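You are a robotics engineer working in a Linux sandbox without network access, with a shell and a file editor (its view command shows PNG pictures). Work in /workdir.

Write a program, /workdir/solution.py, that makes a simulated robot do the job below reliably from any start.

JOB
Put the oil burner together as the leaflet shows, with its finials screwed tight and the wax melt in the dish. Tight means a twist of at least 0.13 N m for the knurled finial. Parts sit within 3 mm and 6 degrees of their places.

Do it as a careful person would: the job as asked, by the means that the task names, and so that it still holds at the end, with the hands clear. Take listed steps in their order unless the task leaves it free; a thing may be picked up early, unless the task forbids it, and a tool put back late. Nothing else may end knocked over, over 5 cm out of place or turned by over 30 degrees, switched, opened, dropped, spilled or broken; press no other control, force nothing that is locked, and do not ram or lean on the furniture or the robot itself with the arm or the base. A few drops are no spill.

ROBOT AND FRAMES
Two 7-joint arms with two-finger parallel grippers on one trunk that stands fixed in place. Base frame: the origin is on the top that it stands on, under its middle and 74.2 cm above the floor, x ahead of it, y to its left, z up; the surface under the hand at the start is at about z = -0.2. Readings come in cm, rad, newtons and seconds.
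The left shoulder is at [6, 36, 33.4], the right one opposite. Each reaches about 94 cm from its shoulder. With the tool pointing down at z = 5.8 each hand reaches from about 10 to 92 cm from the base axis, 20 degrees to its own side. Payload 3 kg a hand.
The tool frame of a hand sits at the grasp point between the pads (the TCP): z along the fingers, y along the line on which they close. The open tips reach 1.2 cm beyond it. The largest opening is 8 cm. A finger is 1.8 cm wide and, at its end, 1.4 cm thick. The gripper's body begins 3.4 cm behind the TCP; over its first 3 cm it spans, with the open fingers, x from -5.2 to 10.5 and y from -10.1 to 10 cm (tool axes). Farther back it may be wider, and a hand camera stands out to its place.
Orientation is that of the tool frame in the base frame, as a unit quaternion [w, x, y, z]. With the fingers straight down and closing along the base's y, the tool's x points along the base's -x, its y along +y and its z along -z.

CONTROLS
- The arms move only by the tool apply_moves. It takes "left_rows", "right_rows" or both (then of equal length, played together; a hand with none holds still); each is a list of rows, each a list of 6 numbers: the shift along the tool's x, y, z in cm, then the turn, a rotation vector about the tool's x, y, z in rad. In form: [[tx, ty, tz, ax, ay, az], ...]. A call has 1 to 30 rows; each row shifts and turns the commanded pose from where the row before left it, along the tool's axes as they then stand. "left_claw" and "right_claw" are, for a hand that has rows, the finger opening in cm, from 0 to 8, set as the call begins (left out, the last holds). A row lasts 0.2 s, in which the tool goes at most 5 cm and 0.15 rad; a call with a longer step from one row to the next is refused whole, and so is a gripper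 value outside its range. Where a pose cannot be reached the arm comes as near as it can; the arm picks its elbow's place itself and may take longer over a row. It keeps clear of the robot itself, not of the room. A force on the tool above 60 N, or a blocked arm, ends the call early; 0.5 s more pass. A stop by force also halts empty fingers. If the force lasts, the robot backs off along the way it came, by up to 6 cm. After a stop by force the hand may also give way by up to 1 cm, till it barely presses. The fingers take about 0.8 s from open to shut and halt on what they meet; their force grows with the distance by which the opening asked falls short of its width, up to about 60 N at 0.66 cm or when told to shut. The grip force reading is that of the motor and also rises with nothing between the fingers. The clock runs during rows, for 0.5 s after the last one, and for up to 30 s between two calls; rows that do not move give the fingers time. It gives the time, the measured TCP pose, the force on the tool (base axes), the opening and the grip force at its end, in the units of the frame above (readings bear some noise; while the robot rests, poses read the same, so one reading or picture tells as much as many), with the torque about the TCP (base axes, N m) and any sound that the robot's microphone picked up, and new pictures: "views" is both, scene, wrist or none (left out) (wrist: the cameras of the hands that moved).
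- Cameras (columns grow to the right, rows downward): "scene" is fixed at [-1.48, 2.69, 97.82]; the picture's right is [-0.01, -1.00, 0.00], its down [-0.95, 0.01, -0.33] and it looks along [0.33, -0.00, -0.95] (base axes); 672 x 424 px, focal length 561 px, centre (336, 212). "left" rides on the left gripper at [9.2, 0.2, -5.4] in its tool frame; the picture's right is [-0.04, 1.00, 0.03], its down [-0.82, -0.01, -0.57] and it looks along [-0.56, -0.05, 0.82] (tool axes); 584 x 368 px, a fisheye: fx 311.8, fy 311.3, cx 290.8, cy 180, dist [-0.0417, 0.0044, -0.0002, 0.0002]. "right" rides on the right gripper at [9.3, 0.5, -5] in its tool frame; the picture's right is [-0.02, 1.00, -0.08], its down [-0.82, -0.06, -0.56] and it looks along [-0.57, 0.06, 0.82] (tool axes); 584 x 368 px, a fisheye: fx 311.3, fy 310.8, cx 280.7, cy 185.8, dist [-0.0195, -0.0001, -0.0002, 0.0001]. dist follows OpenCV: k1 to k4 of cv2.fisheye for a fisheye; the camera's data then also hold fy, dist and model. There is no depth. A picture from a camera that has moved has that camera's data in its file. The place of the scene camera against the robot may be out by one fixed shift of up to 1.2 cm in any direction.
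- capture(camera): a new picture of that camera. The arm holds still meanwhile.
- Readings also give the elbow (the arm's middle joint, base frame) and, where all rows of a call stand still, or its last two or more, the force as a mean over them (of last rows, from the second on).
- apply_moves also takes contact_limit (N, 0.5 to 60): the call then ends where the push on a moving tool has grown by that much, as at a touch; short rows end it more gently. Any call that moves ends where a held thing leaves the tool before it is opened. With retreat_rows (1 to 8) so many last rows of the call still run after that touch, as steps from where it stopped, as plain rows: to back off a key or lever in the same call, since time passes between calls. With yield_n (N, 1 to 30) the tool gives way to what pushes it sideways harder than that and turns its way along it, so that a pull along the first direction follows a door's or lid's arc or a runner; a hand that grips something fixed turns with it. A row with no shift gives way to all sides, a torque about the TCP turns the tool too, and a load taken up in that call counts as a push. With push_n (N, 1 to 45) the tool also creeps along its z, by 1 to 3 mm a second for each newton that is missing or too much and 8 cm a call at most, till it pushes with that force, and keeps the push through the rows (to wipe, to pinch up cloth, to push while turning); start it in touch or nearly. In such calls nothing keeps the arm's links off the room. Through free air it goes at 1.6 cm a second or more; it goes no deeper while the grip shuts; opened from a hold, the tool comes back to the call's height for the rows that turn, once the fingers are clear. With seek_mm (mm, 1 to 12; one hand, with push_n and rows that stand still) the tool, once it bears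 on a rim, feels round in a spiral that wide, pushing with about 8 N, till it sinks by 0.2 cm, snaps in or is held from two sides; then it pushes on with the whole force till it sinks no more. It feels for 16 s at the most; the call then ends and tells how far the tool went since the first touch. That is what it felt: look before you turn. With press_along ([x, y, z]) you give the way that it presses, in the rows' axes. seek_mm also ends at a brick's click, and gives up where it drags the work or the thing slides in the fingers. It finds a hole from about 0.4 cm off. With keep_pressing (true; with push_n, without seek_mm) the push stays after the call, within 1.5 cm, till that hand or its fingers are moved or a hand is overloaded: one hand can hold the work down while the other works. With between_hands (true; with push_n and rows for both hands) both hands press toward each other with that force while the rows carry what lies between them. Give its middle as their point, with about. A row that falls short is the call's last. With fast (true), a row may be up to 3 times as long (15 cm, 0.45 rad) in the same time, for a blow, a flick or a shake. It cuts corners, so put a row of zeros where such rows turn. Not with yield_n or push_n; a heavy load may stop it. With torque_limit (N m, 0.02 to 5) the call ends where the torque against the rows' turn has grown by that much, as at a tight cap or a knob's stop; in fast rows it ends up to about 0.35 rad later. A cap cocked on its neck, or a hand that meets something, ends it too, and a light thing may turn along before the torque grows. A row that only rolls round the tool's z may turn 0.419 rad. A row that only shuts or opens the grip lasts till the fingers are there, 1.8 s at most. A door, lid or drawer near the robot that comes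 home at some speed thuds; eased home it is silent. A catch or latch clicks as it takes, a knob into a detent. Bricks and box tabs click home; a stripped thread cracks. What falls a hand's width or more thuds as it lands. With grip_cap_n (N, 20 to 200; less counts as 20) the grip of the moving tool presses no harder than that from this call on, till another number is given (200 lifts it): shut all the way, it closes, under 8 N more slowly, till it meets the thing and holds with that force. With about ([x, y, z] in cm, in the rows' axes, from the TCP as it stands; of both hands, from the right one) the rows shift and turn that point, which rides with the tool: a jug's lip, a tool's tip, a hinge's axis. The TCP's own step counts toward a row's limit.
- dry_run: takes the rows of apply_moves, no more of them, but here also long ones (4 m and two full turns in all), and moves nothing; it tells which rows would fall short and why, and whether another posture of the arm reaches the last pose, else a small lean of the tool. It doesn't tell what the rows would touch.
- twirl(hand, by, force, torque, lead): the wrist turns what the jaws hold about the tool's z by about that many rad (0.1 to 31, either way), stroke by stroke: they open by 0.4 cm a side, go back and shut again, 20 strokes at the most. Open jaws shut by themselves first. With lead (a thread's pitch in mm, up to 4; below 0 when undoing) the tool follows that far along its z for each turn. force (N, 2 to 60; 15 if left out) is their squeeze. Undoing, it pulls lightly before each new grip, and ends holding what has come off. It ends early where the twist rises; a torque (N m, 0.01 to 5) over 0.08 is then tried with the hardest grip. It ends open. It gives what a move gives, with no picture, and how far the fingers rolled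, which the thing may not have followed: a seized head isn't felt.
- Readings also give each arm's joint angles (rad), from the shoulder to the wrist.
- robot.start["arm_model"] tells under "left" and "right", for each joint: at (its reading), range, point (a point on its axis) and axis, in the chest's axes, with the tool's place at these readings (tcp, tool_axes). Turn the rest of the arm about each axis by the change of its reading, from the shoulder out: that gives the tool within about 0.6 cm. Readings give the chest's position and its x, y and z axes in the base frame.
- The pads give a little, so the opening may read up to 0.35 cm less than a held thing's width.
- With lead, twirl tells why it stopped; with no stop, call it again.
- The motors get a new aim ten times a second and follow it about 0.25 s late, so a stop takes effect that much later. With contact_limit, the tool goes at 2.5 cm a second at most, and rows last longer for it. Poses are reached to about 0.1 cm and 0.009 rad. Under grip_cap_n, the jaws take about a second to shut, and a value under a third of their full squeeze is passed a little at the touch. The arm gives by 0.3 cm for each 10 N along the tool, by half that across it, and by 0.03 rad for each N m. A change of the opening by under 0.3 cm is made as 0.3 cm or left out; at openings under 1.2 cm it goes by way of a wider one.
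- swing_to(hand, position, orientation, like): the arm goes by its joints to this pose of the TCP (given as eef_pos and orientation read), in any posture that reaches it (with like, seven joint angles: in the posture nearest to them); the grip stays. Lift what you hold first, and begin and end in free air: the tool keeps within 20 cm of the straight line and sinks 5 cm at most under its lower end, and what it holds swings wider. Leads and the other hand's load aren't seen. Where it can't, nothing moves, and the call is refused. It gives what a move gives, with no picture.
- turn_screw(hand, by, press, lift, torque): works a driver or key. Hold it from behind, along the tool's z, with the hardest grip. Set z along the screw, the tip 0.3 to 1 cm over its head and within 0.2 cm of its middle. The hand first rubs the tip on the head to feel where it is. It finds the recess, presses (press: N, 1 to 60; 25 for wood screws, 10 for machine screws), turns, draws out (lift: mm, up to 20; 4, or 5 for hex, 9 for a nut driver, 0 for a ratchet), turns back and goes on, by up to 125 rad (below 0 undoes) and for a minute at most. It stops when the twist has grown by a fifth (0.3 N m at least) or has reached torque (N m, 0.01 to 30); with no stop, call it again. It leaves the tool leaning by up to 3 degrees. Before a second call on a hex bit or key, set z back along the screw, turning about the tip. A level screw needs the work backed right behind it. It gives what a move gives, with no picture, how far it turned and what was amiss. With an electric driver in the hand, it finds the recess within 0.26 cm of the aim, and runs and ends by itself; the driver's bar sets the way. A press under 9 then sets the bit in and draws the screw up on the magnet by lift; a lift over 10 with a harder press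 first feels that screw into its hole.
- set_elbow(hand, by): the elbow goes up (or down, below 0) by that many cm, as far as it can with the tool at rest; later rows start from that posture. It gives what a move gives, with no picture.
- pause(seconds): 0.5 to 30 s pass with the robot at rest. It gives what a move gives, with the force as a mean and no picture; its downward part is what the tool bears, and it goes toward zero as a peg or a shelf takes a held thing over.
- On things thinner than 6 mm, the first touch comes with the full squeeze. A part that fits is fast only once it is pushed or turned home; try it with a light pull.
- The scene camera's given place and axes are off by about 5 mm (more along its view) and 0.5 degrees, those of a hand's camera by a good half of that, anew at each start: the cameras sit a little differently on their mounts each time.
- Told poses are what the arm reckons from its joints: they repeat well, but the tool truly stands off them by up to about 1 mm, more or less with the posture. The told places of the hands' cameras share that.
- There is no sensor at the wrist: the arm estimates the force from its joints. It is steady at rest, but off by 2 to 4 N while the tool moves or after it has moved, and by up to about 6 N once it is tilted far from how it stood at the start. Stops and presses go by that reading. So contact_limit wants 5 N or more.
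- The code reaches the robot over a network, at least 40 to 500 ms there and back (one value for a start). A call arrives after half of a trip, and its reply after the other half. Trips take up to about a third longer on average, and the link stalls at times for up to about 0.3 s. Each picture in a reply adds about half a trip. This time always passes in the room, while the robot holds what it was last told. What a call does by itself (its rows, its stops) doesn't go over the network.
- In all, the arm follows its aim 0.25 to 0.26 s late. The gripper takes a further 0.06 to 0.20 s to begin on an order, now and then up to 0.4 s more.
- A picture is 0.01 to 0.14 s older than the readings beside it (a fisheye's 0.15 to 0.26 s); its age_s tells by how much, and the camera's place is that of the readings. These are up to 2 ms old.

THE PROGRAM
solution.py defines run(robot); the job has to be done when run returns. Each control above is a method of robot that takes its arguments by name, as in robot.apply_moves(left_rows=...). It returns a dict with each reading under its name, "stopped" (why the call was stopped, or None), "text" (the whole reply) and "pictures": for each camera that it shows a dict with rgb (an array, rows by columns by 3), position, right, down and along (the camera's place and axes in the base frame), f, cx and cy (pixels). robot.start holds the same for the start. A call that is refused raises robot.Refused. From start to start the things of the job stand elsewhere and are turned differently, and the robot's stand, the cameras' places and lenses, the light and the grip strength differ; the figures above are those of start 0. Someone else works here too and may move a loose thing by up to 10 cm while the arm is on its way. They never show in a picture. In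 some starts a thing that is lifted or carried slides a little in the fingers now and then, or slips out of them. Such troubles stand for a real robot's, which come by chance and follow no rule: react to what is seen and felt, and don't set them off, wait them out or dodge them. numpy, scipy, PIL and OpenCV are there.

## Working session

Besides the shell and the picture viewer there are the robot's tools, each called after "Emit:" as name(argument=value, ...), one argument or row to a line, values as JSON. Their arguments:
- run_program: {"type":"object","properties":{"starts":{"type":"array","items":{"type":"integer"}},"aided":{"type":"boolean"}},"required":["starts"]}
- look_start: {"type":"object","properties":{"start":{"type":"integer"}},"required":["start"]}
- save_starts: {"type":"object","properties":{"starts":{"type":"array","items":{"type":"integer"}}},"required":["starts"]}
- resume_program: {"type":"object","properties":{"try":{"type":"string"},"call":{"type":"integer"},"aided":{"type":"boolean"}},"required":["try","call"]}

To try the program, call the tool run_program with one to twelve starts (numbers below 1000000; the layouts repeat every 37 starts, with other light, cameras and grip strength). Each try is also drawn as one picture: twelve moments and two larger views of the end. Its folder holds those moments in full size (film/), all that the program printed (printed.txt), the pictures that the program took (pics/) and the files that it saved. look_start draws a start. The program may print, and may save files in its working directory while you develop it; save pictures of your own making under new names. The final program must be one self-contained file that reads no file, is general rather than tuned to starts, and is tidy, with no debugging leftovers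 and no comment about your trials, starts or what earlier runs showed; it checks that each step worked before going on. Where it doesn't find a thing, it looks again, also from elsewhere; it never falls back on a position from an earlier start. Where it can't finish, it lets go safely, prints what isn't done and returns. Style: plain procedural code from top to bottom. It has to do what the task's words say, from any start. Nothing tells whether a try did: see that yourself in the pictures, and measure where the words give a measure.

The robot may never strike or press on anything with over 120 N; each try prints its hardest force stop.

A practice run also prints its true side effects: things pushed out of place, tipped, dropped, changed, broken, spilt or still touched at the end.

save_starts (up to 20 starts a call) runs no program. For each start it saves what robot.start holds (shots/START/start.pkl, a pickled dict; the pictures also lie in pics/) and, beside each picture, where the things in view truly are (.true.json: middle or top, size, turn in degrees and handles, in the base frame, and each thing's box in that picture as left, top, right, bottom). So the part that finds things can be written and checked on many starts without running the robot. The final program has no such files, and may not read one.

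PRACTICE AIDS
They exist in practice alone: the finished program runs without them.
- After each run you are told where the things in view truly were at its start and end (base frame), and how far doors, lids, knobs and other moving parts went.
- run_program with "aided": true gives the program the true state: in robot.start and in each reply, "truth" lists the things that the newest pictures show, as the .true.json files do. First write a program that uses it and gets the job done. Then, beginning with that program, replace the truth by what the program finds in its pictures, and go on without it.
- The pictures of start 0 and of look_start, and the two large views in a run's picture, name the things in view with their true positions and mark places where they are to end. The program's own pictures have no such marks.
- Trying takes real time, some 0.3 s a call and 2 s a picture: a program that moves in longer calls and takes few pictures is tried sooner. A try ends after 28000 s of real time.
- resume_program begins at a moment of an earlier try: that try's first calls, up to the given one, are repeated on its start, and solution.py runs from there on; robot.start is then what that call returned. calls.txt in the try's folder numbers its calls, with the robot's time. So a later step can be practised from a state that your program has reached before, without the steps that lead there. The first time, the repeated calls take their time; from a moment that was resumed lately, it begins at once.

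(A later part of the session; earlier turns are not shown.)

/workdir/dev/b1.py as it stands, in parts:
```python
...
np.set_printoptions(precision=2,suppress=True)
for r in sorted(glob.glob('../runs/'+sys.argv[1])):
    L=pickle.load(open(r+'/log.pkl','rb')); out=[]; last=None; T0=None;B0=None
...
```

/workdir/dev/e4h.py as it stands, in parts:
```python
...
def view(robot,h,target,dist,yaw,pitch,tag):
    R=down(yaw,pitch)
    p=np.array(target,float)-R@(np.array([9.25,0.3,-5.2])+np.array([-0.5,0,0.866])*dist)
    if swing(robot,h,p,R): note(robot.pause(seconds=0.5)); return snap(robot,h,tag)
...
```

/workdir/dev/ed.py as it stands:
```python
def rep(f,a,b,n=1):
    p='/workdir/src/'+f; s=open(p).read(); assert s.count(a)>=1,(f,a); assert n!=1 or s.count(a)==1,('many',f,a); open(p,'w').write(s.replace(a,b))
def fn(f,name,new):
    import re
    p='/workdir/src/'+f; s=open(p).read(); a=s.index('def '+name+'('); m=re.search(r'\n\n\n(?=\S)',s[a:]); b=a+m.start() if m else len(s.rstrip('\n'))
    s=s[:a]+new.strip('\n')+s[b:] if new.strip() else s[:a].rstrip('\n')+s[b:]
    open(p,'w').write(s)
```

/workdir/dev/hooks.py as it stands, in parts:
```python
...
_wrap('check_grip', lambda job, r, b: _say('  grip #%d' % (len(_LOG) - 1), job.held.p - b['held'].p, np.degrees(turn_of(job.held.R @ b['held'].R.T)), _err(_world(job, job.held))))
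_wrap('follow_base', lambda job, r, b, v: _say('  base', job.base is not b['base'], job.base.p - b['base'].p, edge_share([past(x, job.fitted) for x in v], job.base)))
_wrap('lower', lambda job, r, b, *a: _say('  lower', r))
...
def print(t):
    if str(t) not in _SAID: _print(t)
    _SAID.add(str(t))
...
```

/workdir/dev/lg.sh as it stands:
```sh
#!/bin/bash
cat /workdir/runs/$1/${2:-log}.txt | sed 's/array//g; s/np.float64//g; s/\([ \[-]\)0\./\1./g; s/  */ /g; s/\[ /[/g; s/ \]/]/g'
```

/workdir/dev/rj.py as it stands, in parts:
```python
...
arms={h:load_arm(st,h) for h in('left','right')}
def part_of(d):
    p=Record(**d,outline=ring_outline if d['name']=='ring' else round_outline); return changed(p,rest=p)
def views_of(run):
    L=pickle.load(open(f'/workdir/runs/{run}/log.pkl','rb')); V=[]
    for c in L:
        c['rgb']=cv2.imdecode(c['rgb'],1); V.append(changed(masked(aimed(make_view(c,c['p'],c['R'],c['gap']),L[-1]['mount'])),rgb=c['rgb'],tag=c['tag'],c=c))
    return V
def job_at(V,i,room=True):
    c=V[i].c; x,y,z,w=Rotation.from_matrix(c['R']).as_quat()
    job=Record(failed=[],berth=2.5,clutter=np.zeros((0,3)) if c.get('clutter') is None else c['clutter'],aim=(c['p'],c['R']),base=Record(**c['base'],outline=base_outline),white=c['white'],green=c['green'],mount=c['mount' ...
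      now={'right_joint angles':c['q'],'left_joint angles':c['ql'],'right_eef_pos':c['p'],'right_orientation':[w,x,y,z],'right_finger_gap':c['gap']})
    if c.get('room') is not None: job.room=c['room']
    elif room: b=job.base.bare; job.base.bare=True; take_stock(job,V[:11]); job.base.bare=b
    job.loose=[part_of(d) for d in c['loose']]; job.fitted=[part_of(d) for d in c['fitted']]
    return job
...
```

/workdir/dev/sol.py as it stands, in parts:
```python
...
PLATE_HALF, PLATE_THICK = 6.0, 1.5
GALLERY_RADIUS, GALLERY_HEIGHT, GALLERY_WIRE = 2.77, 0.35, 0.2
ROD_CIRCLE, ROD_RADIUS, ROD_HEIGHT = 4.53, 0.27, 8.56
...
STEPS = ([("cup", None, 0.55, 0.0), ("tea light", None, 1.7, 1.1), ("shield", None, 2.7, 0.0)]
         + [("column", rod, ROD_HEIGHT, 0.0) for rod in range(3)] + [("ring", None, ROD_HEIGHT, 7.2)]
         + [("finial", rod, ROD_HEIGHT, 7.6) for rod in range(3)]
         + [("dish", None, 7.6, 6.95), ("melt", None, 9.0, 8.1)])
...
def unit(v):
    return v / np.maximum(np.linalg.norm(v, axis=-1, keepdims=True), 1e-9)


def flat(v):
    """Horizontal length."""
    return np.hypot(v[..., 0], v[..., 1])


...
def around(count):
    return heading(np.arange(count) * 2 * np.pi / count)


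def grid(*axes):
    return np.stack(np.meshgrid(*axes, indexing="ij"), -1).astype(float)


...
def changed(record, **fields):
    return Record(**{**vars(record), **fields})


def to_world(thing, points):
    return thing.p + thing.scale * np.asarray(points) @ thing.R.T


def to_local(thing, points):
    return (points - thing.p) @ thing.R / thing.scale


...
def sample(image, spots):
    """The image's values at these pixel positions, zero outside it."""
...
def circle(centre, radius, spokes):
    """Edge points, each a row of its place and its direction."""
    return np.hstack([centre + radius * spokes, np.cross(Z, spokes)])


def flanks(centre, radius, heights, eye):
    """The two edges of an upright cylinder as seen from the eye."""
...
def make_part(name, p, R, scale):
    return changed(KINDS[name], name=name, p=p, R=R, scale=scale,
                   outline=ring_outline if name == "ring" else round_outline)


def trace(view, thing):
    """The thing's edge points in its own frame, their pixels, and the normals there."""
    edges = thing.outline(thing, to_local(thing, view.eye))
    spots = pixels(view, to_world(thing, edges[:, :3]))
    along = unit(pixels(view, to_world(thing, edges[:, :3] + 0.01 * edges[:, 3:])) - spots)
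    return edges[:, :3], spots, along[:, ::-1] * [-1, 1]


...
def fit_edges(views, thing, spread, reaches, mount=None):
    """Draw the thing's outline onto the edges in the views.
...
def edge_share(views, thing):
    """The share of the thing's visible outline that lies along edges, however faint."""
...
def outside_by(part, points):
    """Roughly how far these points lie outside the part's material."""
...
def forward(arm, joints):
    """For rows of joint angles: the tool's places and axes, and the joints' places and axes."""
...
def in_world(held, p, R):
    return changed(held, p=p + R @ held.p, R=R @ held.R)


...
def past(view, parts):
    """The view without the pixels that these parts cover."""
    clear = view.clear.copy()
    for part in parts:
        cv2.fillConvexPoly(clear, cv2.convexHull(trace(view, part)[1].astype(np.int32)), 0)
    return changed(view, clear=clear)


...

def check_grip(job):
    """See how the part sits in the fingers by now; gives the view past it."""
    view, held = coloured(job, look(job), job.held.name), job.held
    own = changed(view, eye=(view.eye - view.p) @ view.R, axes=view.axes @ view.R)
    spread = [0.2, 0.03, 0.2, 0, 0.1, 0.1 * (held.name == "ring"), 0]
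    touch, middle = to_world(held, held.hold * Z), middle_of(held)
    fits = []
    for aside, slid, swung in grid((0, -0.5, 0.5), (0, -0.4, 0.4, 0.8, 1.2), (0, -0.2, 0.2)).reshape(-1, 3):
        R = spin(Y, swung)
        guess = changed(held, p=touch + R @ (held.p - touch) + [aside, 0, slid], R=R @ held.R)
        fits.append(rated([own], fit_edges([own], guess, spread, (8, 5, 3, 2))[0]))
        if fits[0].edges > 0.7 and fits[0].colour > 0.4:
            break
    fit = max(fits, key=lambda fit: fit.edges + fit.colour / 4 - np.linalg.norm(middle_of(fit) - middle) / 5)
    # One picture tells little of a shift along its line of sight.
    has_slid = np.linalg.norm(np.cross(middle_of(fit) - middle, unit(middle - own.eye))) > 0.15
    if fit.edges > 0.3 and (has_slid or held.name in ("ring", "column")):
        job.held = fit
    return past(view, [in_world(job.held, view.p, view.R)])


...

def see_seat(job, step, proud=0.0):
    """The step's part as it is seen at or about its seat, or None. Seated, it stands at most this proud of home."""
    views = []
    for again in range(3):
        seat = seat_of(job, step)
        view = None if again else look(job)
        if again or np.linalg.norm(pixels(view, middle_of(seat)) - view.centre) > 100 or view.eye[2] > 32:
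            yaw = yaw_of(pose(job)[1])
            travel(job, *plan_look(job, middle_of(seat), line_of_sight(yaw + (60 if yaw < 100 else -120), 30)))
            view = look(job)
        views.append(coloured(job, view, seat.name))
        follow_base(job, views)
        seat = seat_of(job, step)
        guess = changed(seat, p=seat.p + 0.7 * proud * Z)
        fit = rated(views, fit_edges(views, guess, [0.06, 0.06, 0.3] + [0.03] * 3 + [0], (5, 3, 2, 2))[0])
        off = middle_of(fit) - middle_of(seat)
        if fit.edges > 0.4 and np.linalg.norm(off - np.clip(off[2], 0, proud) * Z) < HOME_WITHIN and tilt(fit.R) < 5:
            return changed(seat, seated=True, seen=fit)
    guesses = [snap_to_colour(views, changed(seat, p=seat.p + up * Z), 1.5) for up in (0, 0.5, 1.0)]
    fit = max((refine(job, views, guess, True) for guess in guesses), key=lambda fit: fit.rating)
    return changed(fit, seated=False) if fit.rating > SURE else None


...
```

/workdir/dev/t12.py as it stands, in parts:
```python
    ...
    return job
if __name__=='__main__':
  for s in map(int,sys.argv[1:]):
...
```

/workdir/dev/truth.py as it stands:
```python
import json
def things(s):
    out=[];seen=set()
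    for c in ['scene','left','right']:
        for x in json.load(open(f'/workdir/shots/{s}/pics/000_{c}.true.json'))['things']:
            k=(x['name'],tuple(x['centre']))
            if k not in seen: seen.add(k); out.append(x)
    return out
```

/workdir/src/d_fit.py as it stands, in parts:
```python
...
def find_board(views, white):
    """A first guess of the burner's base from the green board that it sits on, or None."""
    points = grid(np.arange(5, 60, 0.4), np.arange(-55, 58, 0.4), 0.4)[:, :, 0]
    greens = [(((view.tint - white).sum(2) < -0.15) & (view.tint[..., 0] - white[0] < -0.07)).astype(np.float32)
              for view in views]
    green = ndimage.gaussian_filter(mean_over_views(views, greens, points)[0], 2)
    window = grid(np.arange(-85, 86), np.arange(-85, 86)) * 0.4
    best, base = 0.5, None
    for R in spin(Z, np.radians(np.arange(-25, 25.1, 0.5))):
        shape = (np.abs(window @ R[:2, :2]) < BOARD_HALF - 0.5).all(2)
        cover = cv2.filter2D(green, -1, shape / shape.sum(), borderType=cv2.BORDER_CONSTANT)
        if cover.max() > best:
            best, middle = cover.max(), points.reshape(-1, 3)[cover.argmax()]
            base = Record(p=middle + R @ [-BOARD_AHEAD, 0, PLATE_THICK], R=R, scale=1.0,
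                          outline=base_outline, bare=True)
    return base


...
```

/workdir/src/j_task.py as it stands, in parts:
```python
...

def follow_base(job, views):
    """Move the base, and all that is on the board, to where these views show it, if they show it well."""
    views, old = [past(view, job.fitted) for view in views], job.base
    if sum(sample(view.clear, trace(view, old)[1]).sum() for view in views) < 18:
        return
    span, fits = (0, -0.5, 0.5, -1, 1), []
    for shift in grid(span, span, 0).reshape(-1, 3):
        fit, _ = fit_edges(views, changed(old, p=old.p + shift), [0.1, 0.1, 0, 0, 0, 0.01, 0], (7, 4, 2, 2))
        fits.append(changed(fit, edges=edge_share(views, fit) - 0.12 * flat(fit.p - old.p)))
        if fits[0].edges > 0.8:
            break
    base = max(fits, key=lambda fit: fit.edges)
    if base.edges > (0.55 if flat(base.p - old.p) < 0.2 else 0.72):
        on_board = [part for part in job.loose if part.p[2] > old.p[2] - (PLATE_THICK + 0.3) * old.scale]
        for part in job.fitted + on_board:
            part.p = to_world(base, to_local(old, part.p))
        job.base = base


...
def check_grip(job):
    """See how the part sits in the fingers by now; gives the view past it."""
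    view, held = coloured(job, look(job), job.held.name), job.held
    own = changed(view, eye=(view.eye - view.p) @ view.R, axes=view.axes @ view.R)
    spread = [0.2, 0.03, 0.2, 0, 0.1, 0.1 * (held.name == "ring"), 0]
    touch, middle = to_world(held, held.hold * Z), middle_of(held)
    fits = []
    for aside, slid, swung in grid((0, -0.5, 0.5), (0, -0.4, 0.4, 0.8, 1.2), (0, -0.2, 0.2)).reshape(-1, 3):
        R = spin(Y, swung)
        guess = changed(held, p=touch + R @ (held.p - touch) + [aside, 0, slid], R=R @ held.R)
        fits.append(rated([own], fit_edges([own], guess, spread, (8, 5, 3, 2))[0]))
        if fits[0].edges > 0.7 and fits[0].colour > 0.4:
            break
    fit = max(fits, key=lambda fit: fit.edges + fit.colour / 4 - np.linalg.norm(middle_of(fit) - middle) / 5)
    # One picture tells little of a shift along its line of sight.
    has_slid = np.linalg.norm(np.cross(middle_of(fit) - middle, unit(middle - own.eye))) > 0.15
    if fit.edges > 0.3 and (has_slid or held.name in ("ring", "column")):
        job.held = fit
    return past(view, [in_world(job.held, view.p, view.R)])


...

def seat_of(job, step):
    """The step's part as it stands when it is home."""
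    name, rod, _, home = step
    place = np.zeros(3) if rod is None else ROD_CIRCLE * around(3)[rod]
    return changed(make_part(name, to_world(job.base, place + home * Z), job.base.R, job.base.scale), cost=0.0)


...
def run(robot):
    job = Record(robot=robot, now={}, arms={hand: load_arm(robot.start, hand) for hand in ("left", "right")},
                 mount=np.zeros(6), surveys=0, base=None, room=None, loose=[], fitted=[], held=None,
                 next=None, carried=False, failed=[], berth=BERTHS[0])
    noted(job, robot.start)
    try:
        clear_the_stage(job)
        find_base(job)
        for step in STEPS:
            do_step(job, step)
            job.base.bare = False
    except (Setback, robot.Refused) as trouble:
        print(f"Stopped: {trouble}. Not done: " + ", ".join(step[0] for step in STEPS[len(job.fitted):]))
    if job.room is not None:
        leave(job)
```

```bash
cd /workdir/dev; cat load.py | head -20; cat > b2.py <<'E'
from rj import *
import time
def seat_local(step):
    name,rod,_,home=step; place=np.zeros(3) if rod is None else ROD_CIRCLE*around(3)[rod]
    return make_part(name,place+home*Z,np.eye(3),1.0)
def full_outline(base, eye):
    plate = [np.r_[PLATE_HALF * side + t * np.cross(Z, side), np.cross(Z, side)] for side in around(4) for t in np.linspace(-3.2, 3.2, 14)]
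    wire = circle(GALLERY_HEIGHT * Z, GALLERY_RADIUS, around(40))
    across = np.hstack([GALLERY_WIRE * unit(np.cross(wire[:, 3:], wire[:, :3] - eye)), np.zeros((40, 3))])
    rods = [flanks(ROD_CIRCLE * spoke, ROD_RADIUS, np.linspace(0.5, 8.2, 16), eye) for spoke in around(3)]
    edges = np.vstack([plate, wire + across, wire - across] + rods)
    for part in base.parts:
        if part.name != "shield":
            rays = edges[:, :3] + np.arange(0, 12, 0.4)[:, None, None] * unit(eye - edges[:, :3])
            edges = edges[outside_by(part, rays).min(0) > 0]
        edges = np.vstack([edges, part.outline(part, eye - part.p) + np.r_[part.p, 0, 0, 0]])
    return edges
if __name__=='__main__':
  out=[]
  for r in sorted(glob.glob('../runs/'+sys.argv[1]))[int(sys.argv[2])::2]:
    V=views_of(r[8:]); T0=None
    for i,v in enumerate(V[11:],11):
        c=v.c; T=[t for t in c['truth'] or [] if 'base' in t['name']]
        if not T: continue
        t=np.r_[T[0]['centre'][:2],0]
        if T0 is None: T0=t; B0=dict(c['base'])
        if v.tag not in('check_grip','see_seat') or flat(v.p-B0['p'])>(7 if v.tag=='check_grip' else 30) or i%2: continue
        ref=Record(**{**c['base'],'p':B0['p']+t-T0},outline=full_outline,parts=[seat_local(s) for s in STEPS[:len(c['fitted'])]])
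        if c['held']: v=past(v,[in_world(part_of(c['held']),v.p,v.R)])
        res=[]
        for shift in grid((0,-.5,.5),(0,-.5,.5),0).reshape(-1,3):
            fit,_=fit_edges([v],changed(ref,p=ref.p+shift),[0.1,0.1,0,0,0,0.01,0],(7,4,2,2))
            res.append(np.r_[(fit.p-ref.p)[:2],edge_share([v],fit)])
        out.append((r[8:],i,v.tag,len(c['fitted']),sample(v.clear,trace(v,ref)[1]).sum(),np.array(res)))
  pickle.dump(out,open(f'/tmp/b2_{sys.argv[2]}.pkl','wb'))
E
export OMP_NUM_THREADS=1; time (python3 b2.py '02[46]_*' 0 & python3 b2.py '02[46]_*' 1; wait)
cat > b3.py <<'E'
import pickle,numpy as np
np.set_printoptions(precision=2,suppress=True,linewidth=200)
O=sum([pickle.load(open(f'/tmp/b2_{k}.pkl','rb')) for k in(0,1)],[])
for tag in('check_grip','see_seat'):
  for n in range(12):
    S=[o for o in O if o[2]==tag and o[3]==n]
    if not S: continue
    e0=np.array([o[5][0,2] for o in S]); d=np.array([np.hypot(*o[5][o[5][:,2].argmax(),:2]) for o in S])
    wrong=np.array([max([x[2] for x in o[5] if np.hypot(*(x[:2]-o[5][0,:2]))>.25],default=0) for o in S])
    print(tag,n,len(S),'pts',int(min(o[4] for o in S)),'share',np.percentile(e0,[0,10,50]),'err',np.percentile(d,[50,90,100]),'wrong',np.percentile(wrong,[50,100]),'margin',(e0-wrong).min().round(2))
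E
python3 b3.py
```

```text
import glob,types,sys,time
m=types.ModuleType('sol'); src=''.join(open(f).read() for f in sorted(glob.glob('/workdir/src/[a-z]_*.py')))
if open('/workdir/dev/sol.py').read()!=src: open('/workdir/dev/sol.py','w').write(src)
from sol import *
np.set_printoptions(precision=2,suppress=True,linewidth=220)
check_grip 0 24 pts 117 share [0.64 0.68 0.72] err [0.04 0.07 0.08] wrong [0.49 0.57] margin 0.13
check_grip 1 24 pts 174 share [0.37 0.65 0.74] err [0.03 0.07 0.09] wrong [0.47 0.56] margin 0.01
check_grip 2 22 pts 219 share [0.67 0.69 0.71] err [0.02 0.07 0.09] wrong [0.48 0.51] margin 0.17
check_grip 3 12 pts 395 share [0.58 0.61 0.64] err [0.02 0.04 0.1 ] wrong [0.47 0.55] margin 0.11
check_grip 4 11 pts 442 share [0.64 0.69 0.73] err [0.03 0.07 0.09] wrong [0.48 0.5 ] margin 0.2
check_grip 5 11 pts 75 share [0.61 0.63 0.64] err [0.04 0.07 0.08] wrong [0.44 0.48] margin 0.15
check_grip 6 10 pts 379 share [0.63 0.64 0.66] err [0.06 0.09 0.1 ] wrong [0.42 0.46] margin 0.2
check_grip 7 16 pts 360 share [0.53 0.6  0.65] err [0.06 0.13 0.16] wrong [0.33 0.49] margin 0.17
check_grip 8 15 pts 280 share [0.62 0.63 0.67] err [0.04 0.09 0.11] wrong [0.34 0.44] margin 0.23
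check_grip 9 10 pts 106 share [0.54 0.6  0.67] err [0.05 0.09 0.11] wrong [0.4  0.48] margin 0.14
check_grip 10 16 pts 354 share [0.6  0.62 0.67] err [0.06 0.11 0.12] wrong [0.34 0.38] margin 0.24
check_grip 11 9 pts 354 share [0.64 0.68 0.69] err [0.06 0.1  0.11] wrong [0.38 0.41] margin 0.28
see_seat 0 5 pts 222 share [0.8  0.8  0.82] err [0.02 0.04 0.04] wrong [0.46 0.57] margin 0.26
see_seat 1 17 pts 280 share [0.65 0.67 0.7 ] err [0.02 0.05 0.09] wrong [0.47 0.52] margin 0.19
see_seat 2 11 pts 308 share [0.61 0.65 0.68] err [0.04 0.06 0.1 ] wrong [0.44 0.49] margin 0.18
see_seat 3 11 pts 460 share [0.5  0.5  0.56] err [0.04 0.06 0.06] wrong [0.43 0.47] margin 0.11
see_seat 4 13 pts 518 share [0.63 0.64 0.68] err [0.04 0.07 0.1 ] wrong [0.46 0.52] margin 0.18
see_seat 5 11 pts 463 share [0.52 0.55 0.59] err [0.04 0.07 0.09] wrong [0.4  0.46] margin 0.12
see_seat 6 11 pts 683 share [0.26 0.28 0.3 ] err [0.06 0.08 0.09] wrong [0.24 0.28] margin 0.04
see_seat 7 23 pts 385 share [0.61 0.63 0.65] err [0.06 0.1  0.13] wrong [0.32 0.44] margin 0.19
see_seat 8 21 pts 342 share [0.61 0.63 0.66] err [0.06 0.12 0.18] wrong [0.35 0.41] margin 0.24
see_seat 9 22 pts 344 share [0.6  0.62 0.65] err [0.06 0.1  0.14] wrong [0.36 0.45] margin 0.17
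see_seat 10 11 pts 472 share [0.49 0.5  0.53] err [0.06 0.11 0.12] wrong [0.31 0.37] margin 0.17
see_seat 11 11 pts 372 share [0.63 0.66 0.69] err [0.08 0.12 0.17] wrong [0.38 0.44] margin 0.25
real	1m44.613s
user	3m22.311s
sys	0m3.516s
```

```bash
cd /workdir/dev; grep -n "bare" ../src/*.py; cat > x.py <<'E'
from ed import *
fn('d_fit.py','base_outline','''
def home_of(step):
    """The step's part as it stands when it is home, in the frame of the burner's base."""
    name, rod, _, home = step
    return make_part(name, home * Z + (0 if rod is None else ROD_CIRCLE * around(3)[rod]), np.eye(3), 1.0)


def base_outline(base, eye):
    """The edges of the base and of the parts on it; each part hides what was there before it."""
    plate = [np.r_[PLATE_HALF * side + t * np.cross(Z, side), np.cross(Z, side)]
             for side in around(4) for t in np.linspace(-3.2, 3.2, 14)]
    wire = circle(GALLERY_HEIGHT * Z, GALLERY_RADIUS, around(40))
    across = np.hstack([GALLERY_WIRE * unit(np.cross(wire[:, 3:], wire[:, :3] - eye)), np.zeros((40, 3))])
    rods = [flanks(ROD_CIRCLE * spoke, ROD_RADIUS, np.linspace(0.5, 8.2, 16), eye) for spoke in around(3)]
    edges = np.vstack([plate, wire + across, wire - across] + rods)
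    for part in map(home_of, STEPS[:base.built]):
        if part.name != "shield":
            rays = edges[:, :3] + np.arange(0, 12, 0.4)[:, None, None] * unit(eye - edges[:, :3])
            edges = edges[outside_by(part, rays).min(0) > 0]
        edges = np.vstack([edges, part.outline(part, eye - part.p) + np.r_[part.p, 0, 0, 0]])
    return edges
''')
rep('d_fit.py','outline=base_outline, bare=True)','outline=base_outline, built=0)')
rep('j_task.py','            job.base.bare = False\n','            job.base.built += 1\n')
fn('j_task.py','follow_base','''
def follow_base(job, views):
    """Move the base, and all that is on the board, to where these views show it, if they show it well."""
    old, span, fits = job.base, (0, -0.5, 0.5, -1, 1), []
    if sum(sample(view.clear, trace(view, old)[1]).sum() for view in views) < 70:
        return
    for shift in grid(span, span, 0).reshape(-1, 3):
        fit, _ = fit_edges(views, changed(old, p=old.p + shift), [0.1, 0.1, 0, 0, 0, 0.01, 0], (7, 4, 2, 2))
        fits.append(changed(fit, edges=edge_share(views, fit) - 0.1 * flat(fit.p - old.p)))
        if fits[0].edges > 0.58:
            break
    base = max(fits, key=lambda fit: fit.edges)
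    if base.edges > 0.45:
        on_board = [part for part in job.loose if part.p[2] > old.p[2] - (PLATE_THICK + 0.3) * old.scale]
        for part in job.fitted + on_board:
            part.p = to_world(base, to_local(old, part.p))
        job.base = base
''')
fn('j_task.py','seat_of','''
def seat_of(job, step):
    """The step's part as it stands when it is home."""
    part = home_of(step)
    return changed(part, p=to_world(job.base, part.p), R=job.base.R, scale=job.base.scale, cost=0.0)
''')
fn('j_task.py','past','''
def past(view, part):
    """The view without the pixels that this part covers."""
    hull = cv2.convexHull(trace(view, part)[1].astype(np.int32))
    return changed(view, clear=cv2.fillConvexPoly(view.clear.copy(), hull, 0))
''')
rep('j_task.py','past(view, [in_world(job.held, view.p, view.R)])','past(view, in_world(job.held, view.p, view.R))')
E
python3 x.py; sed -i 's/edge_share(\[past(x, job.fitted) for x in v\], job.base)/edge_share(v, job.base)/' hooks.py; sed -i "s/base=Record(\*\*c\['base'\],outline=base_outline)/base=Record(**{'built':len(c['fitted']),**c['base']},outline=base_outline)/" rj.py; grep -n "bare" *.py | grep -v '^sol\|^keep' | cut -c1-150
./lg.sh 026_start41 | sed -n '/^4[5-9][0-9] /,/^560 /p' | head -40 | cut -c1-200
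```

```text
../src/d_fit.py:22:    if base.bare:
../src/d_fit.py:175:                          outline=base_outline, bare=True)
../src/d_fit.py:180:    """Fit the bare base and the camera's true mount together, starting from the brass gallery."""
../src/f_room.py:29:    """The pixels that show bare table or board: smooth, of their colours, and joined to the board's surround."""
../src/f_room.py:44:    """The cells over the table in which no view sees through to bare ground, and which of them are filled."""
../src/j_task.py:486:            job.base.bare = False
prep.py:7:    white,m,p,R,sc=CAL[s]; base=Record(p=p,R=R,scale=sc,outline=base_outline,bare=True); V=[]
rj.py:18:    elif room: b=job.base.bare; job.base.bare=True; take_stock(job,V[:11]); job.base.bare=b
t12.py:12:    base=Record(p=P,R=R,scale=1.,bare=True)
x.py:24:rep('d_fit.py','outline=base_outline, bare=True)','outline=base_outline, built=0)')
x.py:25:rep('j_task.py','            job.base.bare = False\n','            job.base.built += 1\n')
x1.py:2:V0=views_of('015_start20'); job=job_at(V0,12); job.loose=[]; job.fitted=[seat_of(job,s) for s in STEPS[:5]]; job.base.bare=False; job.holders=
450 base True [-.01 -.01 .] .82
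450 SEAT #59 (True, ([. , -.03, .05]), 'ring[27.72 7.35 9.61] t0 c0.43 e0.74 err[-.98 -.05 -.09] T0')
459 sight #60 finial[42.79 -7.23 1.83] t0 c0.82 e0.70 err[.09 -.03 -.07] T0
462 sight #61 finial[42.79 -7.19 1.83] t0 c0.80 e0.77 err[.09 .01 -.07] T0
462 GRASP finial[42.78 -7.2 1.83] t0 c0.86 e0.73 err[.08 . -.07] T0 direct True room 1.50 tilt .00 cost .02
469 held 1.79 finial[42.76 -7.17 1.82] t0 c0.86 e0.73 err[.06 .03 -.08] T0
474 grip #62 [. . .] [. . .] finial[32.21 7.63 13.52] t0 c0.86 e0.73 err[.01 .03 -.08] T1
474 base True [.01 .03 .] .94
478 stop [32.16 7.65 11.94] [.0, .4, .5] ['contact_limit'] []
478 lower .09
482 base True [.04 -.99 .] .82
486 base False [. . .] .60
492 base False [. . .] .56
492 SEAT #65 (False, ([-.03, .94, .61]), 'finial[32.13 7.53 11.42] t4 c0.50 e0.67 err[-.07 -.07 -.08] T0')
499 sight #66 finial[32.12 7.5 11.42] t4 c0.57 e0.66 err[-.08 -.1 -.08] T0
503 sight #67 finial[31.86 7.78 11.86] t17 c0.35 e0.52 err[-.34 .18 .36] T0
506 sight #68 finial[32.16 7.61 11.45] t5 c0.59 e0.71 err[-.04 .01 -.05] T0
506 GRASP finial[32.1 7.58 11.49] t7 c0.64 e0.66 err[-.1 -.02 -.01] T0 direct False room .68 tilt 7.00 cost 5.28
514 held 1.90 finial[32.02 7.66 11.47] t7 c0.64 e0.66 err[-.08 .06 -.03] T0
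521 grip #69 [. . .] [. . .] finial[41.35 -10.58 5.89] t0 c0.64 e0.66 err[-.15 .12 .09] T7
527 stop [41.43 -10.6 2.4] [.1, .3, 2.0] ['contact_limit'] []
527 lower .07
530 ASIDE finial[41.31 -10.6 1.83] t0 c0.64 e0.66 err[-.09 -. -.07] T0
533 sight #70 finial[41.48 -10.65 1.83] t0 c0.83 e0.74 err[.08 -.05 -.07] T0
536 sight #71 finial[41.51 -10.64 1.83] t0 c0.82 e0.78 err[.11 -.04 -.07] T0
536 GRASP finial[41.5 -10.64 1.83] t0 c0.89 e0.77 err[.1 -.04 -.07] T0 direct True room 1.50 tilt .00 cost .10
544 held 1.79 finial[41.46 -10.69 1.82] t0 c0.89 e0.77 err[.06 .01 -.08] T0
549 grip #72 [. . .] [. . .] finial[32.24 6.65 13.46] t0 c0.89 e0.77 err[.04 -.05 -.04] T0
549 base False [. . .] -.05
552 stop [32.28 6.66 12.38] [.0, .6, .2] ['contact_limit'] []
554 stop [32.28 6.68 12.37] [-.2, .5, .2] ['contact_limit'] []
554 lower .48
554 grip #73 [. . .] [. . .] finial[32.26 6.68 11.79] t0 c0.89 e0.77 err[.06 -.02 -.11] T0
572 stop [32.31 5.97 12.] [1.7, .1, 6.1] ['push_n', 'seek_mm', 'press_along'] ['the right tool went since the first touch: [.02, -.72, -.37]']
573 stop [32.24 5.9 11.98] [.3, 1.2, .6] ['contact_limit'] []
573 lower .09
575 grip #74 [. . .] [. . .] finial[32.2 5.85 12.97] t1 c0.89 e0.77 err[.1 -.05 -.13] T2
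575 base False [. . .] .41
578 stop [32.23 6.66 12.35] [1.4, .0, -.1] ['contact_limit'] []
580 stop [32.24 6.66 12.35] [1.5, .2, -1.0] ['contact_limit'] []
```

```bash
cd /workdir/dev; ./lg.sh 026_start35 | sed -n '/sight.*shield/,$p' | head -24 | cut -c1-250; echo; ./lg.sh 026_start36 | sed -n '/SEAT.*tea/,$p' | head -16 | cut -c1-250; echo; ./lg.sh 026_start50 trace | grep -n -B4 -A3 'STOP.*force\|STOP.*60' | cut -c1-330 | head -30
```

```text
287 sight #32 shield[18.42 -37.3 1.88] t0 c0.89 e0.66 err[.02 . -.02] T0
290 sight #33 shield[18.41 -37.28 1.88] t0 c0.67 e0.67 err[.01 .02 -.02] T0
290 GRASP shield[18.41 -37.29 1.88] t0 c0.80 e0.66 err[.01 .01 -.02] T0 direct False room .46 tilt 50.00 cost 9.73
290 SHORT l short: row 4 (row 4: the arm would meet the robot's body; short by .5 cm and .0 rad; no clear posture reaches the last pose from here; it does wit
290 SETBACK take_hold the arm does not reach the shield this way
294 sight #34 shield[18.41 -37.27 1.88] t0 c0.34 e0.74 err[.01 .03 -.02] T0
301 sight #35 shield[18.45 -37.28 1.88] t0 c0.72 e0.60 err[.05 .02 -.02] T0
301 GRASP shield[18.42 -37.27 1.88] t0 c0.55 e0.66 err[.02 .03 -.02] T0 direct False room .54 tilt 40.00 cost 12.11
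301 SHORT l short: row 4 (row 4: joint 4, 7 at its end (1 is at the shoulder); short by 1.7 cm and .0 rad; no clear posture reaches the last pose from here; it
301 SETBACK take_hold the arm does not reach the shield this way
309 sight #36 shield[18.42 -37.28 1.88] t0 c0.85 e0.69 err[.02 .02 -.02] T0
312 sight #37 shield[18.39 -37.29 1.88] t0 c0.66 e0.68 err[-.01 .01 -.02] T0
312 GRASP shield[18.41 -37.29 1.88] t0 c0.77 e0.68 err[.01 .01 -.02] T0 direct False room .45 tilt 50.00 cost 13.77
312 SHORT l short: row 4 (row 4: the arm would meet the robot's body; short by .5 cm and .0 rad; no clear posture reaches the last pose from here; it does wit
312 SETBACK take_hold the arm does not reach the shield this way
316 sight #38 shield[18.42 -37.3 1.88] t0 c0.36 e0.72 err[.02 . -.02] T0
323 sight #39 shield[18.48 -37.23 1.88] t0 c0.70 e0.61 err[.08 .07 -.02] T0
323 GRASP shield[18.42 -37.29 1.88] t0 c0.55 e0.65 err[.02 .01 -.02] T0 direct False room .53 tilt 40.00 cost 16.18
323 SHORT l short: row 4 (row 4: joint 4, 7 at its end (1 is at the shoulder); short by 1.7 cm and .0 rad; no clear posture reaches the last pose from here; it
323 SETBACK take_hold the arm does not reach the shield this way
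332 sight #40 shield[18.43 -37.3 1.88] t0 c0.87 e0.72 err[.03 . -.02] T0
334 sight #41 shield[18.41 -37.3 1.88] t0 c0.80 e0.67 err[.01 -. -.02] T0
334 GRASP shield[18.42 -37.3 1.88] t0 c0.86 e0.69 err[.02 . -.02] T0 direct False room .46 tilt 50.00 cost 17.72
334 SHORT l short: row 4 (row 4: the arm would meet the robot's body; short by .4 cm and .0 rad; no clear posture reaches the last pose from here; it does wit

171 SEAT #20 (True, ([-. , -. , .04]), 'tea light[30.83 -4.65 3.83] t0 c0.49 e0.70 err[.03 -.05 .03] T0')
182 sight #21 shield[16.55 -43.52 2.24] t0 c0.57 e0.75 err[-.05 .08 -.06] T0
182 SETBACK travel there is no clear way for the arm
188 sight #22 shield[16.56 -43.54 2.23] t1 c0.57 e0.78 err[-.04 .06 -.07] T0
188 SETBACK travel there is no clear way for the arm
193 sight #23 shield[16.54 -43.53 2.24] t0 c0.83 e0.71 err[-.06 .07 -.06] T0
193 SETBACK travel there is no clear way for the arm
197 sight #24 shield[16.54 -43.54 2.24] t0 c0.83 e0.70 err[-.06 .06 -.06] T0
197 SETBACK travel there is no clear way for the arm
201 sight #25 shield[16.56 -43.54 2.24] t0 c0.82 e0.68 err[-.04 .06 -.06] T0
201 SETBACK travel there is no clear way for the arm
205 sight #26 shield[16.56 -43.54 2.24] t0 c0.83 e0.67 err[-.04 .06 -.06] T0
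205 SETBACK travel there is no clear way for the arm
209 sight #27 shield[16.56 -43.55 2.24] t0 c0.83 e0.66 err[-.04 .05 -.06] T0
209 SETBACK travel there is no clear way for the arm
214 sight #28 shield[16.55 -43.55 2.24] t0 c0.83 e0.69 err[-.05 .05 -.06] T0

36-36 88.0 fetch/draw_back 3[. . -5. . . .] {} p[11.87 -5.75 6.07] q[.28 .28 .71 2.78 1.11 .75 .28] F[.2 2.3 2.6] M[-.27 .1 .06] g4.32 []
37-37 95.0 travel/follow 30[-2.23 -19.71 -14.82 1.84 -.09 -2.2] {} p[29.93 -7.5 16.04] q[.32 . .88 2.65 -1. 1.08 -.55] F[-2.7 .4 .1] M[-.15 -.23 .18] g4.32 []
38-38 96.6 travel/follow 5[-4.53 .01 9.71 . . .] {} p[33.57 -10.22 6.33] q[.27 .41 .75 2.58 -1.43 1.17 -.26] F[-2. -.8 .2] M[-.15 -.09 .27] g4.32 []
39-39 97.4 check_grip/look 1[. . . . . .] {'views': 'wrist'} p[33.57 -10.24 6.32] q[.27 .41 .75 2.58 -1.43 1.17 -.26] F[-2.3 -.6 -.3] M[-.13 -.12 .24] g4.32 []
40:40 98.7 fetch/set_aside 7[-2.31 -. 1.96 -. -. .] {'contact_limit': 8} p[33.56 -10.21 5.86] q[.26 .41 .74 2.59 -1.46 1.14 -.23] F[-3.9 3.9 -2.3] M[-.32 -.4 .06] g4.32 [] STOP stopped in row 3 (right hand): the force on the tool changed by as muc
41:41 99.5 set_aside/lower 25[-2.23 .06 1.96 . . .] {'contact_limit': 6} p[33.61 -10.23 6.15] q[.27 .41 .75 2.59 -1.44 1.16 -.25] F[-2.5 -.8 .] M[-.18 -.14 .31] g4.32 [] STOP stopped in row 1 (right hand): the force on the tool changed by as muc
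42:42 100.4 set_aside/lower 28[-2.48 .04 2.11 . . .] {'contact_limit': 7} p[33.52 -10.23 6.18] q[.26 .41 .75 2.59 -1.44 1.15 -.25] F[-.9 .6 -1.3] M[-.38 -.06 .19] g4.32 [] STOP stopped in row 2 (right hand): the force on the tool passed its limit 
43-43 101.5 let_go/set_gap 1[. . . . . .] {'right_claw': 4.95261823589445, 'grip_cap_n': 25} p[33.54 -10.19 6.11] q[.27 .41 .75 2.58 -1.44 1.16 -.25] F[-1.3 .3 .1] M[-.16 -.08 .16] g4.93 []
44-44 102.7 set_aside/let_go 3[1.52 -.03 -1.3 . . .] {} p[33.55 -10.18 8.16] q[.24 .33 .78 2.61 -1.38 1.13 -.3] F[-2.2 -.5 -.5] M[-.09 -.3 .23] g4.93 []
45-45 103.7 set_aside/let_go 2[1.52 -.01 -1.31 . -. -.] {} p[33.51 -10.24 10.11] q[.22 .24 .81 2.63 -1.32 1.09 -.36] F[-2.1 -.1 -1.6] M[-.28 -.4 .1] g4.93 []
--
62-62 134.3 put_home/settle 1[.02 . -.04 -. . -.] {'contact_limit': 8} p[32.03 4.85 5.4] q[.21 .52 .68 2.37 -.39 .49 -1.83] F[-1. -.4 .5] M[-.22 .02 -.04] g4.29 []
63-63 135.2 check_grip/look 1[. . . . . .] {'views': 'wrist'} p[32.01 4.84 5.39] q[.21 .52 .68 2.37 -.39 .49 -1.83] F[-1. -.4 .5] M[-.23 .03 -.05] g4.29 []
64-64 136.6 put_home/settle 2[.11 .02 .63 -. -. -.] {'contact_limit': 8} p[32.01 4.82 4.71] q[.23 .54 .66 2.36 -.4 .48 -1.82] F[-1.2 .3 .2] M[-.25 -.01 .04] g4.29 []
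65-65 137.8 put_home/lower 3[.05 . .3 . . .] {'contact_limit': 6} p[32. 4.81 4.47] q[.23 .55 .66 2.36 -.41 .47 -1.82] F[-.8 .2 -.2] M[-.32 .01 .11] g4.29 []
66:66 139.9 put_home/lower 10[.19 . 1.09 . . .] {'contact_limit': 6} p[32. 4.82 3.92] q[.24 .56 .64 2.35 -.42 .46 -1.81] F[-.9 .2 .7] M[-.21 .05 -.05] g4.29 [] STOP stopped in row 8 (right hand): the force on the tool changed by as muc
67-67 140.9 let_go/set_gap 1[. . . . . .] {'right_claw': 4.95261823589445, 'grip_cap_n': 25} p[32. 4.83 3.91] q[.24 .56 .64 2.35 -.42 .46 -1.81] F[-.4 .2 .] M[-.14 .05 -.05] g4.99 []
68-68 142.2 put_home/let_go 3[-.35 -. -1.97 . . .] {} p[31.9 4.78 5.94] q[.2 .51 .7 2.37 -.38 .5 -1.84] F[-1.5 .3 -.3] M[-.11 -.02 .06] g4.99 []
69-69 143.8 put_home/let_go 5[-1.49 -.03 -8.6 . -. .] {} p[31.91 4.81 14.65] q[-.02 .28 .96 2.4 -.13 .67 -1.99] F[-1.8 1.1 -.1] M[-.16 -.09 -.04] g4.99 []
--
84-84 174.0 put_home/settle 1[-.02 .02 -.01 -. -. -.] {'contact_limit': 8} p[32.08 4.79 6.72] q[.12 .52 .78 2.37 -.45 .53 -1.78] F[.5 -.3 1.1] M[-.26 .07 .06] g3.46 []
85-85 174.8 check_grip/look 1[. . . . . .] {'views': 'wrist'} p[32.09 4.8 6.72] q[.12 .52 .78 2.37 -.45 .53 -1.78] F[.5 -.3 1.1] M[-.26 .08 .04] g3.46 []
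86-86 176.5 put_home/settle 2[.11 -. .64 -. -. -.] {'contact_limit': 8} p[32.11 4.82 6.12] q[.13 .54 .76 2.36 -.45 .53 -1.78] F[.4 -.4 1.] M[-.13 .13 .17] g3.46 []
87-87 177.8 put_home/lower 4[.07 . .38 . . .] {'contact_limit': 6} p[32.08 4.83 5.74] q[.13 .55 .75 2.36 -.46 .52 -1.78] F[-.2 .4 .9] M[-.05 .16 .08] g3.46 []
88:88 180.2 put_home/lower 10[.19 . 1.09 . . .] {'contact_limit': 6} p[32.14 4.8 5.14] q[.15 .56 .73 2.35 -.48 .51 -1.77] F[-1.1 .8 1.6] M[-.26 .01 .1] g3.46 [] STOP stopped in row 9 (right hand): the force on the tool changed by as muc
89-89 181.2 let_go/set_gap 1[. . . . . .] {'right_claw': 4.289362123758153, 'grip_cap_n': 25} p[32.14 4.8 5.13] q[.15 .56 .73 2.35 -.48 .51 -1.77] F[-.7 1. .4] M[-.26 .02 .11] g4.26 []
90-90 182.4 put_home/let_go 3[-.35 . -1.97 . . .] {} p[32.13 4.84 7.12] q[.1 .52 .8 2.37 -.43 .55 -1.79] F[-1.2 -.8 .] M[-.02 -.14 .] g4.26 []
91-91 183.8 put_home/let_go 4[-1.33 .03 -7.49 . . .] {} p[32.11 4.72 14.72] q[-.11 .33 1.05 2.39 -.21 .69 -1.93] F[-.4 .5 .5] M[-.13 -.04 .01] g4.26 []
--
108-108 214.8 check_grip/look 1[. . . . . .] {'views': 'wrist'} p[32.09 4.78 10.43] q[-.01 .45 .93 2.39 -.37 .6 -1.83] F[-1. -.1 1.3] M[-.08 -.04 .03] g5.18 []
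```

```bash
cd /workdir/dev; sed -i 's/bare=True/built=0/' prep.py t12.py; sed -i 's/b=job.base.bare; job.base.bare=True; take_stock(job,V\[:11\]); job.base.bare=b/take_stock(job,V[:11])/' rj.py; ./lg.sh 026_start50 | sed -n '/GRASP cup/,$p' | head -12 | cut -c1-250; sed -n '40,42p' ../runs/026_start50/calls.txt | cut -c1-400; cat > x.py <<'E'
from rj import *
V=views_of('026_start50')
i=[k for k,v in enumerate(V) if v.tag=='check_grip'][0]; job=job_at(V,i); print(i,V[i].p,V[i].R,job.held.p)
for t in V[i].c['truth']: print(t['name'],t['centre'],t['size'])
p,R,pts,_=forward(arms['right'],[.26,.41,.74,2.59,-1.46,1.14,-.23]); print(pts)
print([(q.name,q.p) for q in job.loose])
cv2.imwrite('/tmp/a.png',V[i].rgb[...,::-1])
E
python3 x.py | cut -c1-900; ls ../runs/026_start50 ../runs/026_start50/film | head -40
```

```text
79 GRASP cup[8.02 -4.34 .12] t0 c0.92 e0.86 err[.02 .06 .02] T0 direct False room 1.10 tilt 50.00 cost 8.10
86 held 4.32 cup[7.99 -4.36 .11] t0 c0.92 e0.86 err[-.01 .04 .01] T0
97 grip #13 [. . .] [. . .] cup[33.78 -10.39 5.03] t0 c0.92 e0.86 err[.08 -.09 .03] T0
99 stop [33.56 -10.21 5.86] [-3.9, 3.9, -2.3] ['contact_limit'] []
100 stop [33.61 -10.23 6.15] [-2.5, -.8, .0] ['contact_limit'] []
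100 stop [33.52 -10.23 6.18] [-.9, .6, -1.3] ['contact_limit'] []
100 lower 3.89
104 ASIDE cup[33.83 -10.37 1.] t0 c0.92 e0.86 err[.13 -.17 .] T0
108 sight #14 cup[33.73 -10.23 1.] t0 c0.88 e0.86 err[.03 -.03 .] T0
114 sight #15 cup[33.7 -10.27 1.] t0 c0.68 e0.78 err[-. -.07 .] T0
114 GRASP cup[33.71 -10.24 1.] t0 c0.85 e0.80 err[.01 -.04 .] T0 direct True room 1.50 tilt 10.00 cost .29
120 held 4.29 cup[33.71 -10.2 1.01] t0 c0.85 e0.80 err[.01 -. .01] T0
40 82.2 s apply_moves
41 84.0 s apply_moves
42 85.6 s apply_moves
13 [ 33.57 -10.24   6.32] [[ 0.52 -0.59  0.62]
 [-0.38 -0.81 -0.45]
 [ 0.77 -0.   -0.64]] [-1.5   0.    1.59]
candle cup [33.7, -10.3, 5.0] [4.4, 4.4, 1.8]
pink tea light [24.9, -16.2, 0.9] [3.8, 3.8, 1.7]
glass wind shield [42.7, -15.2, 2.8] [5.3, 5.3, 5.5]
brass dish ring [42.6, 23.8, 1.3] [10.4, 9.6, 0.4]
wooden column [29.5, 18.5, 3.8] [1.6, 1.6, 7.5]
wooden column [28.8, 25.1, 3.8] [1.6, 1.6, 7.5]
wooden column [31.9, 31.0, 3.8] [1.6, 1.6, 7.5]
ceramic dish [22.9, -33.0, 0.3] [5.8, 5.8, 2.1]
lavender wax melt [43.8, 0.7, 1.0] [3.2, 3.2, 1.8]
knurled finial [14.0, -19.7, 0.3] [2.1, 2.1, 2.2]
knurled finial [39.2, -29.8, 0.3] [2.1, 2.1, 2.2]
knurled finial [39.6, -19.3, 1.2] [2.1, 2.1, 2.2]
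marble burner base [32.0, 4.7, 5.3] [12.5, 12.5, 10.5]
green work board [35.5, 4.3, 0.4] [61.8, 25.9, 2.3]
oil burner leaflet [61.7, 4.3, 12.5] [42.0, 19.3, 26.5]
wrapped toilet roll [62.8, -40.0, 4.2] [10.8, 10.8, 10.0]
[[[  6.01 -35.99  33.42]
  [  6.01 -35.99  33.42]
  [ 18.18 -32.75  62.4 ]
  [ 22.15 -25.94  59.97]
  [ 24.28  -6.43  25.95]
  [ 24.28  -6.43  25.95]
  [ 27.66  -5.96  12.53]]]
[('ring', array([41.6 , 23.73,  1.18])), ('dish', array([ 22.89, -32.96,  -0.76])), ('tea light', array([ 24.88, -16.16,   0.12])), ('melt', array([43.83,  0.65,  0.12])), ('finial', array([ 39.19, -29.8 ,  -0.76])), ('finial', array([ 14.01, -19.64,  -0.76])), ('finial', array([ 39.54, -19.34,   0.12])), ('column', array([31.91, 31.03,  0.12])), ('column', array([29.56, 18.55,  0.12])), ('column', array([28.8 , 25.15,  0.12])), ('shield', array([ 42.68, -15.21,   0.12]))]
../runs/026_start50:
calls.txt
film
film.png
log.pkl
log.txt
pics
printed.txt
solution.py
trace.txt

../runs/026_start50/film:
00_0s.png
01_41s.png
02_88s.png
03_127s.png
04_176s.png
05_247s.png
06_390s.png
07_546s.png
08_726s.png
09_855s.png
10_999s.png
11_1123s.png
```

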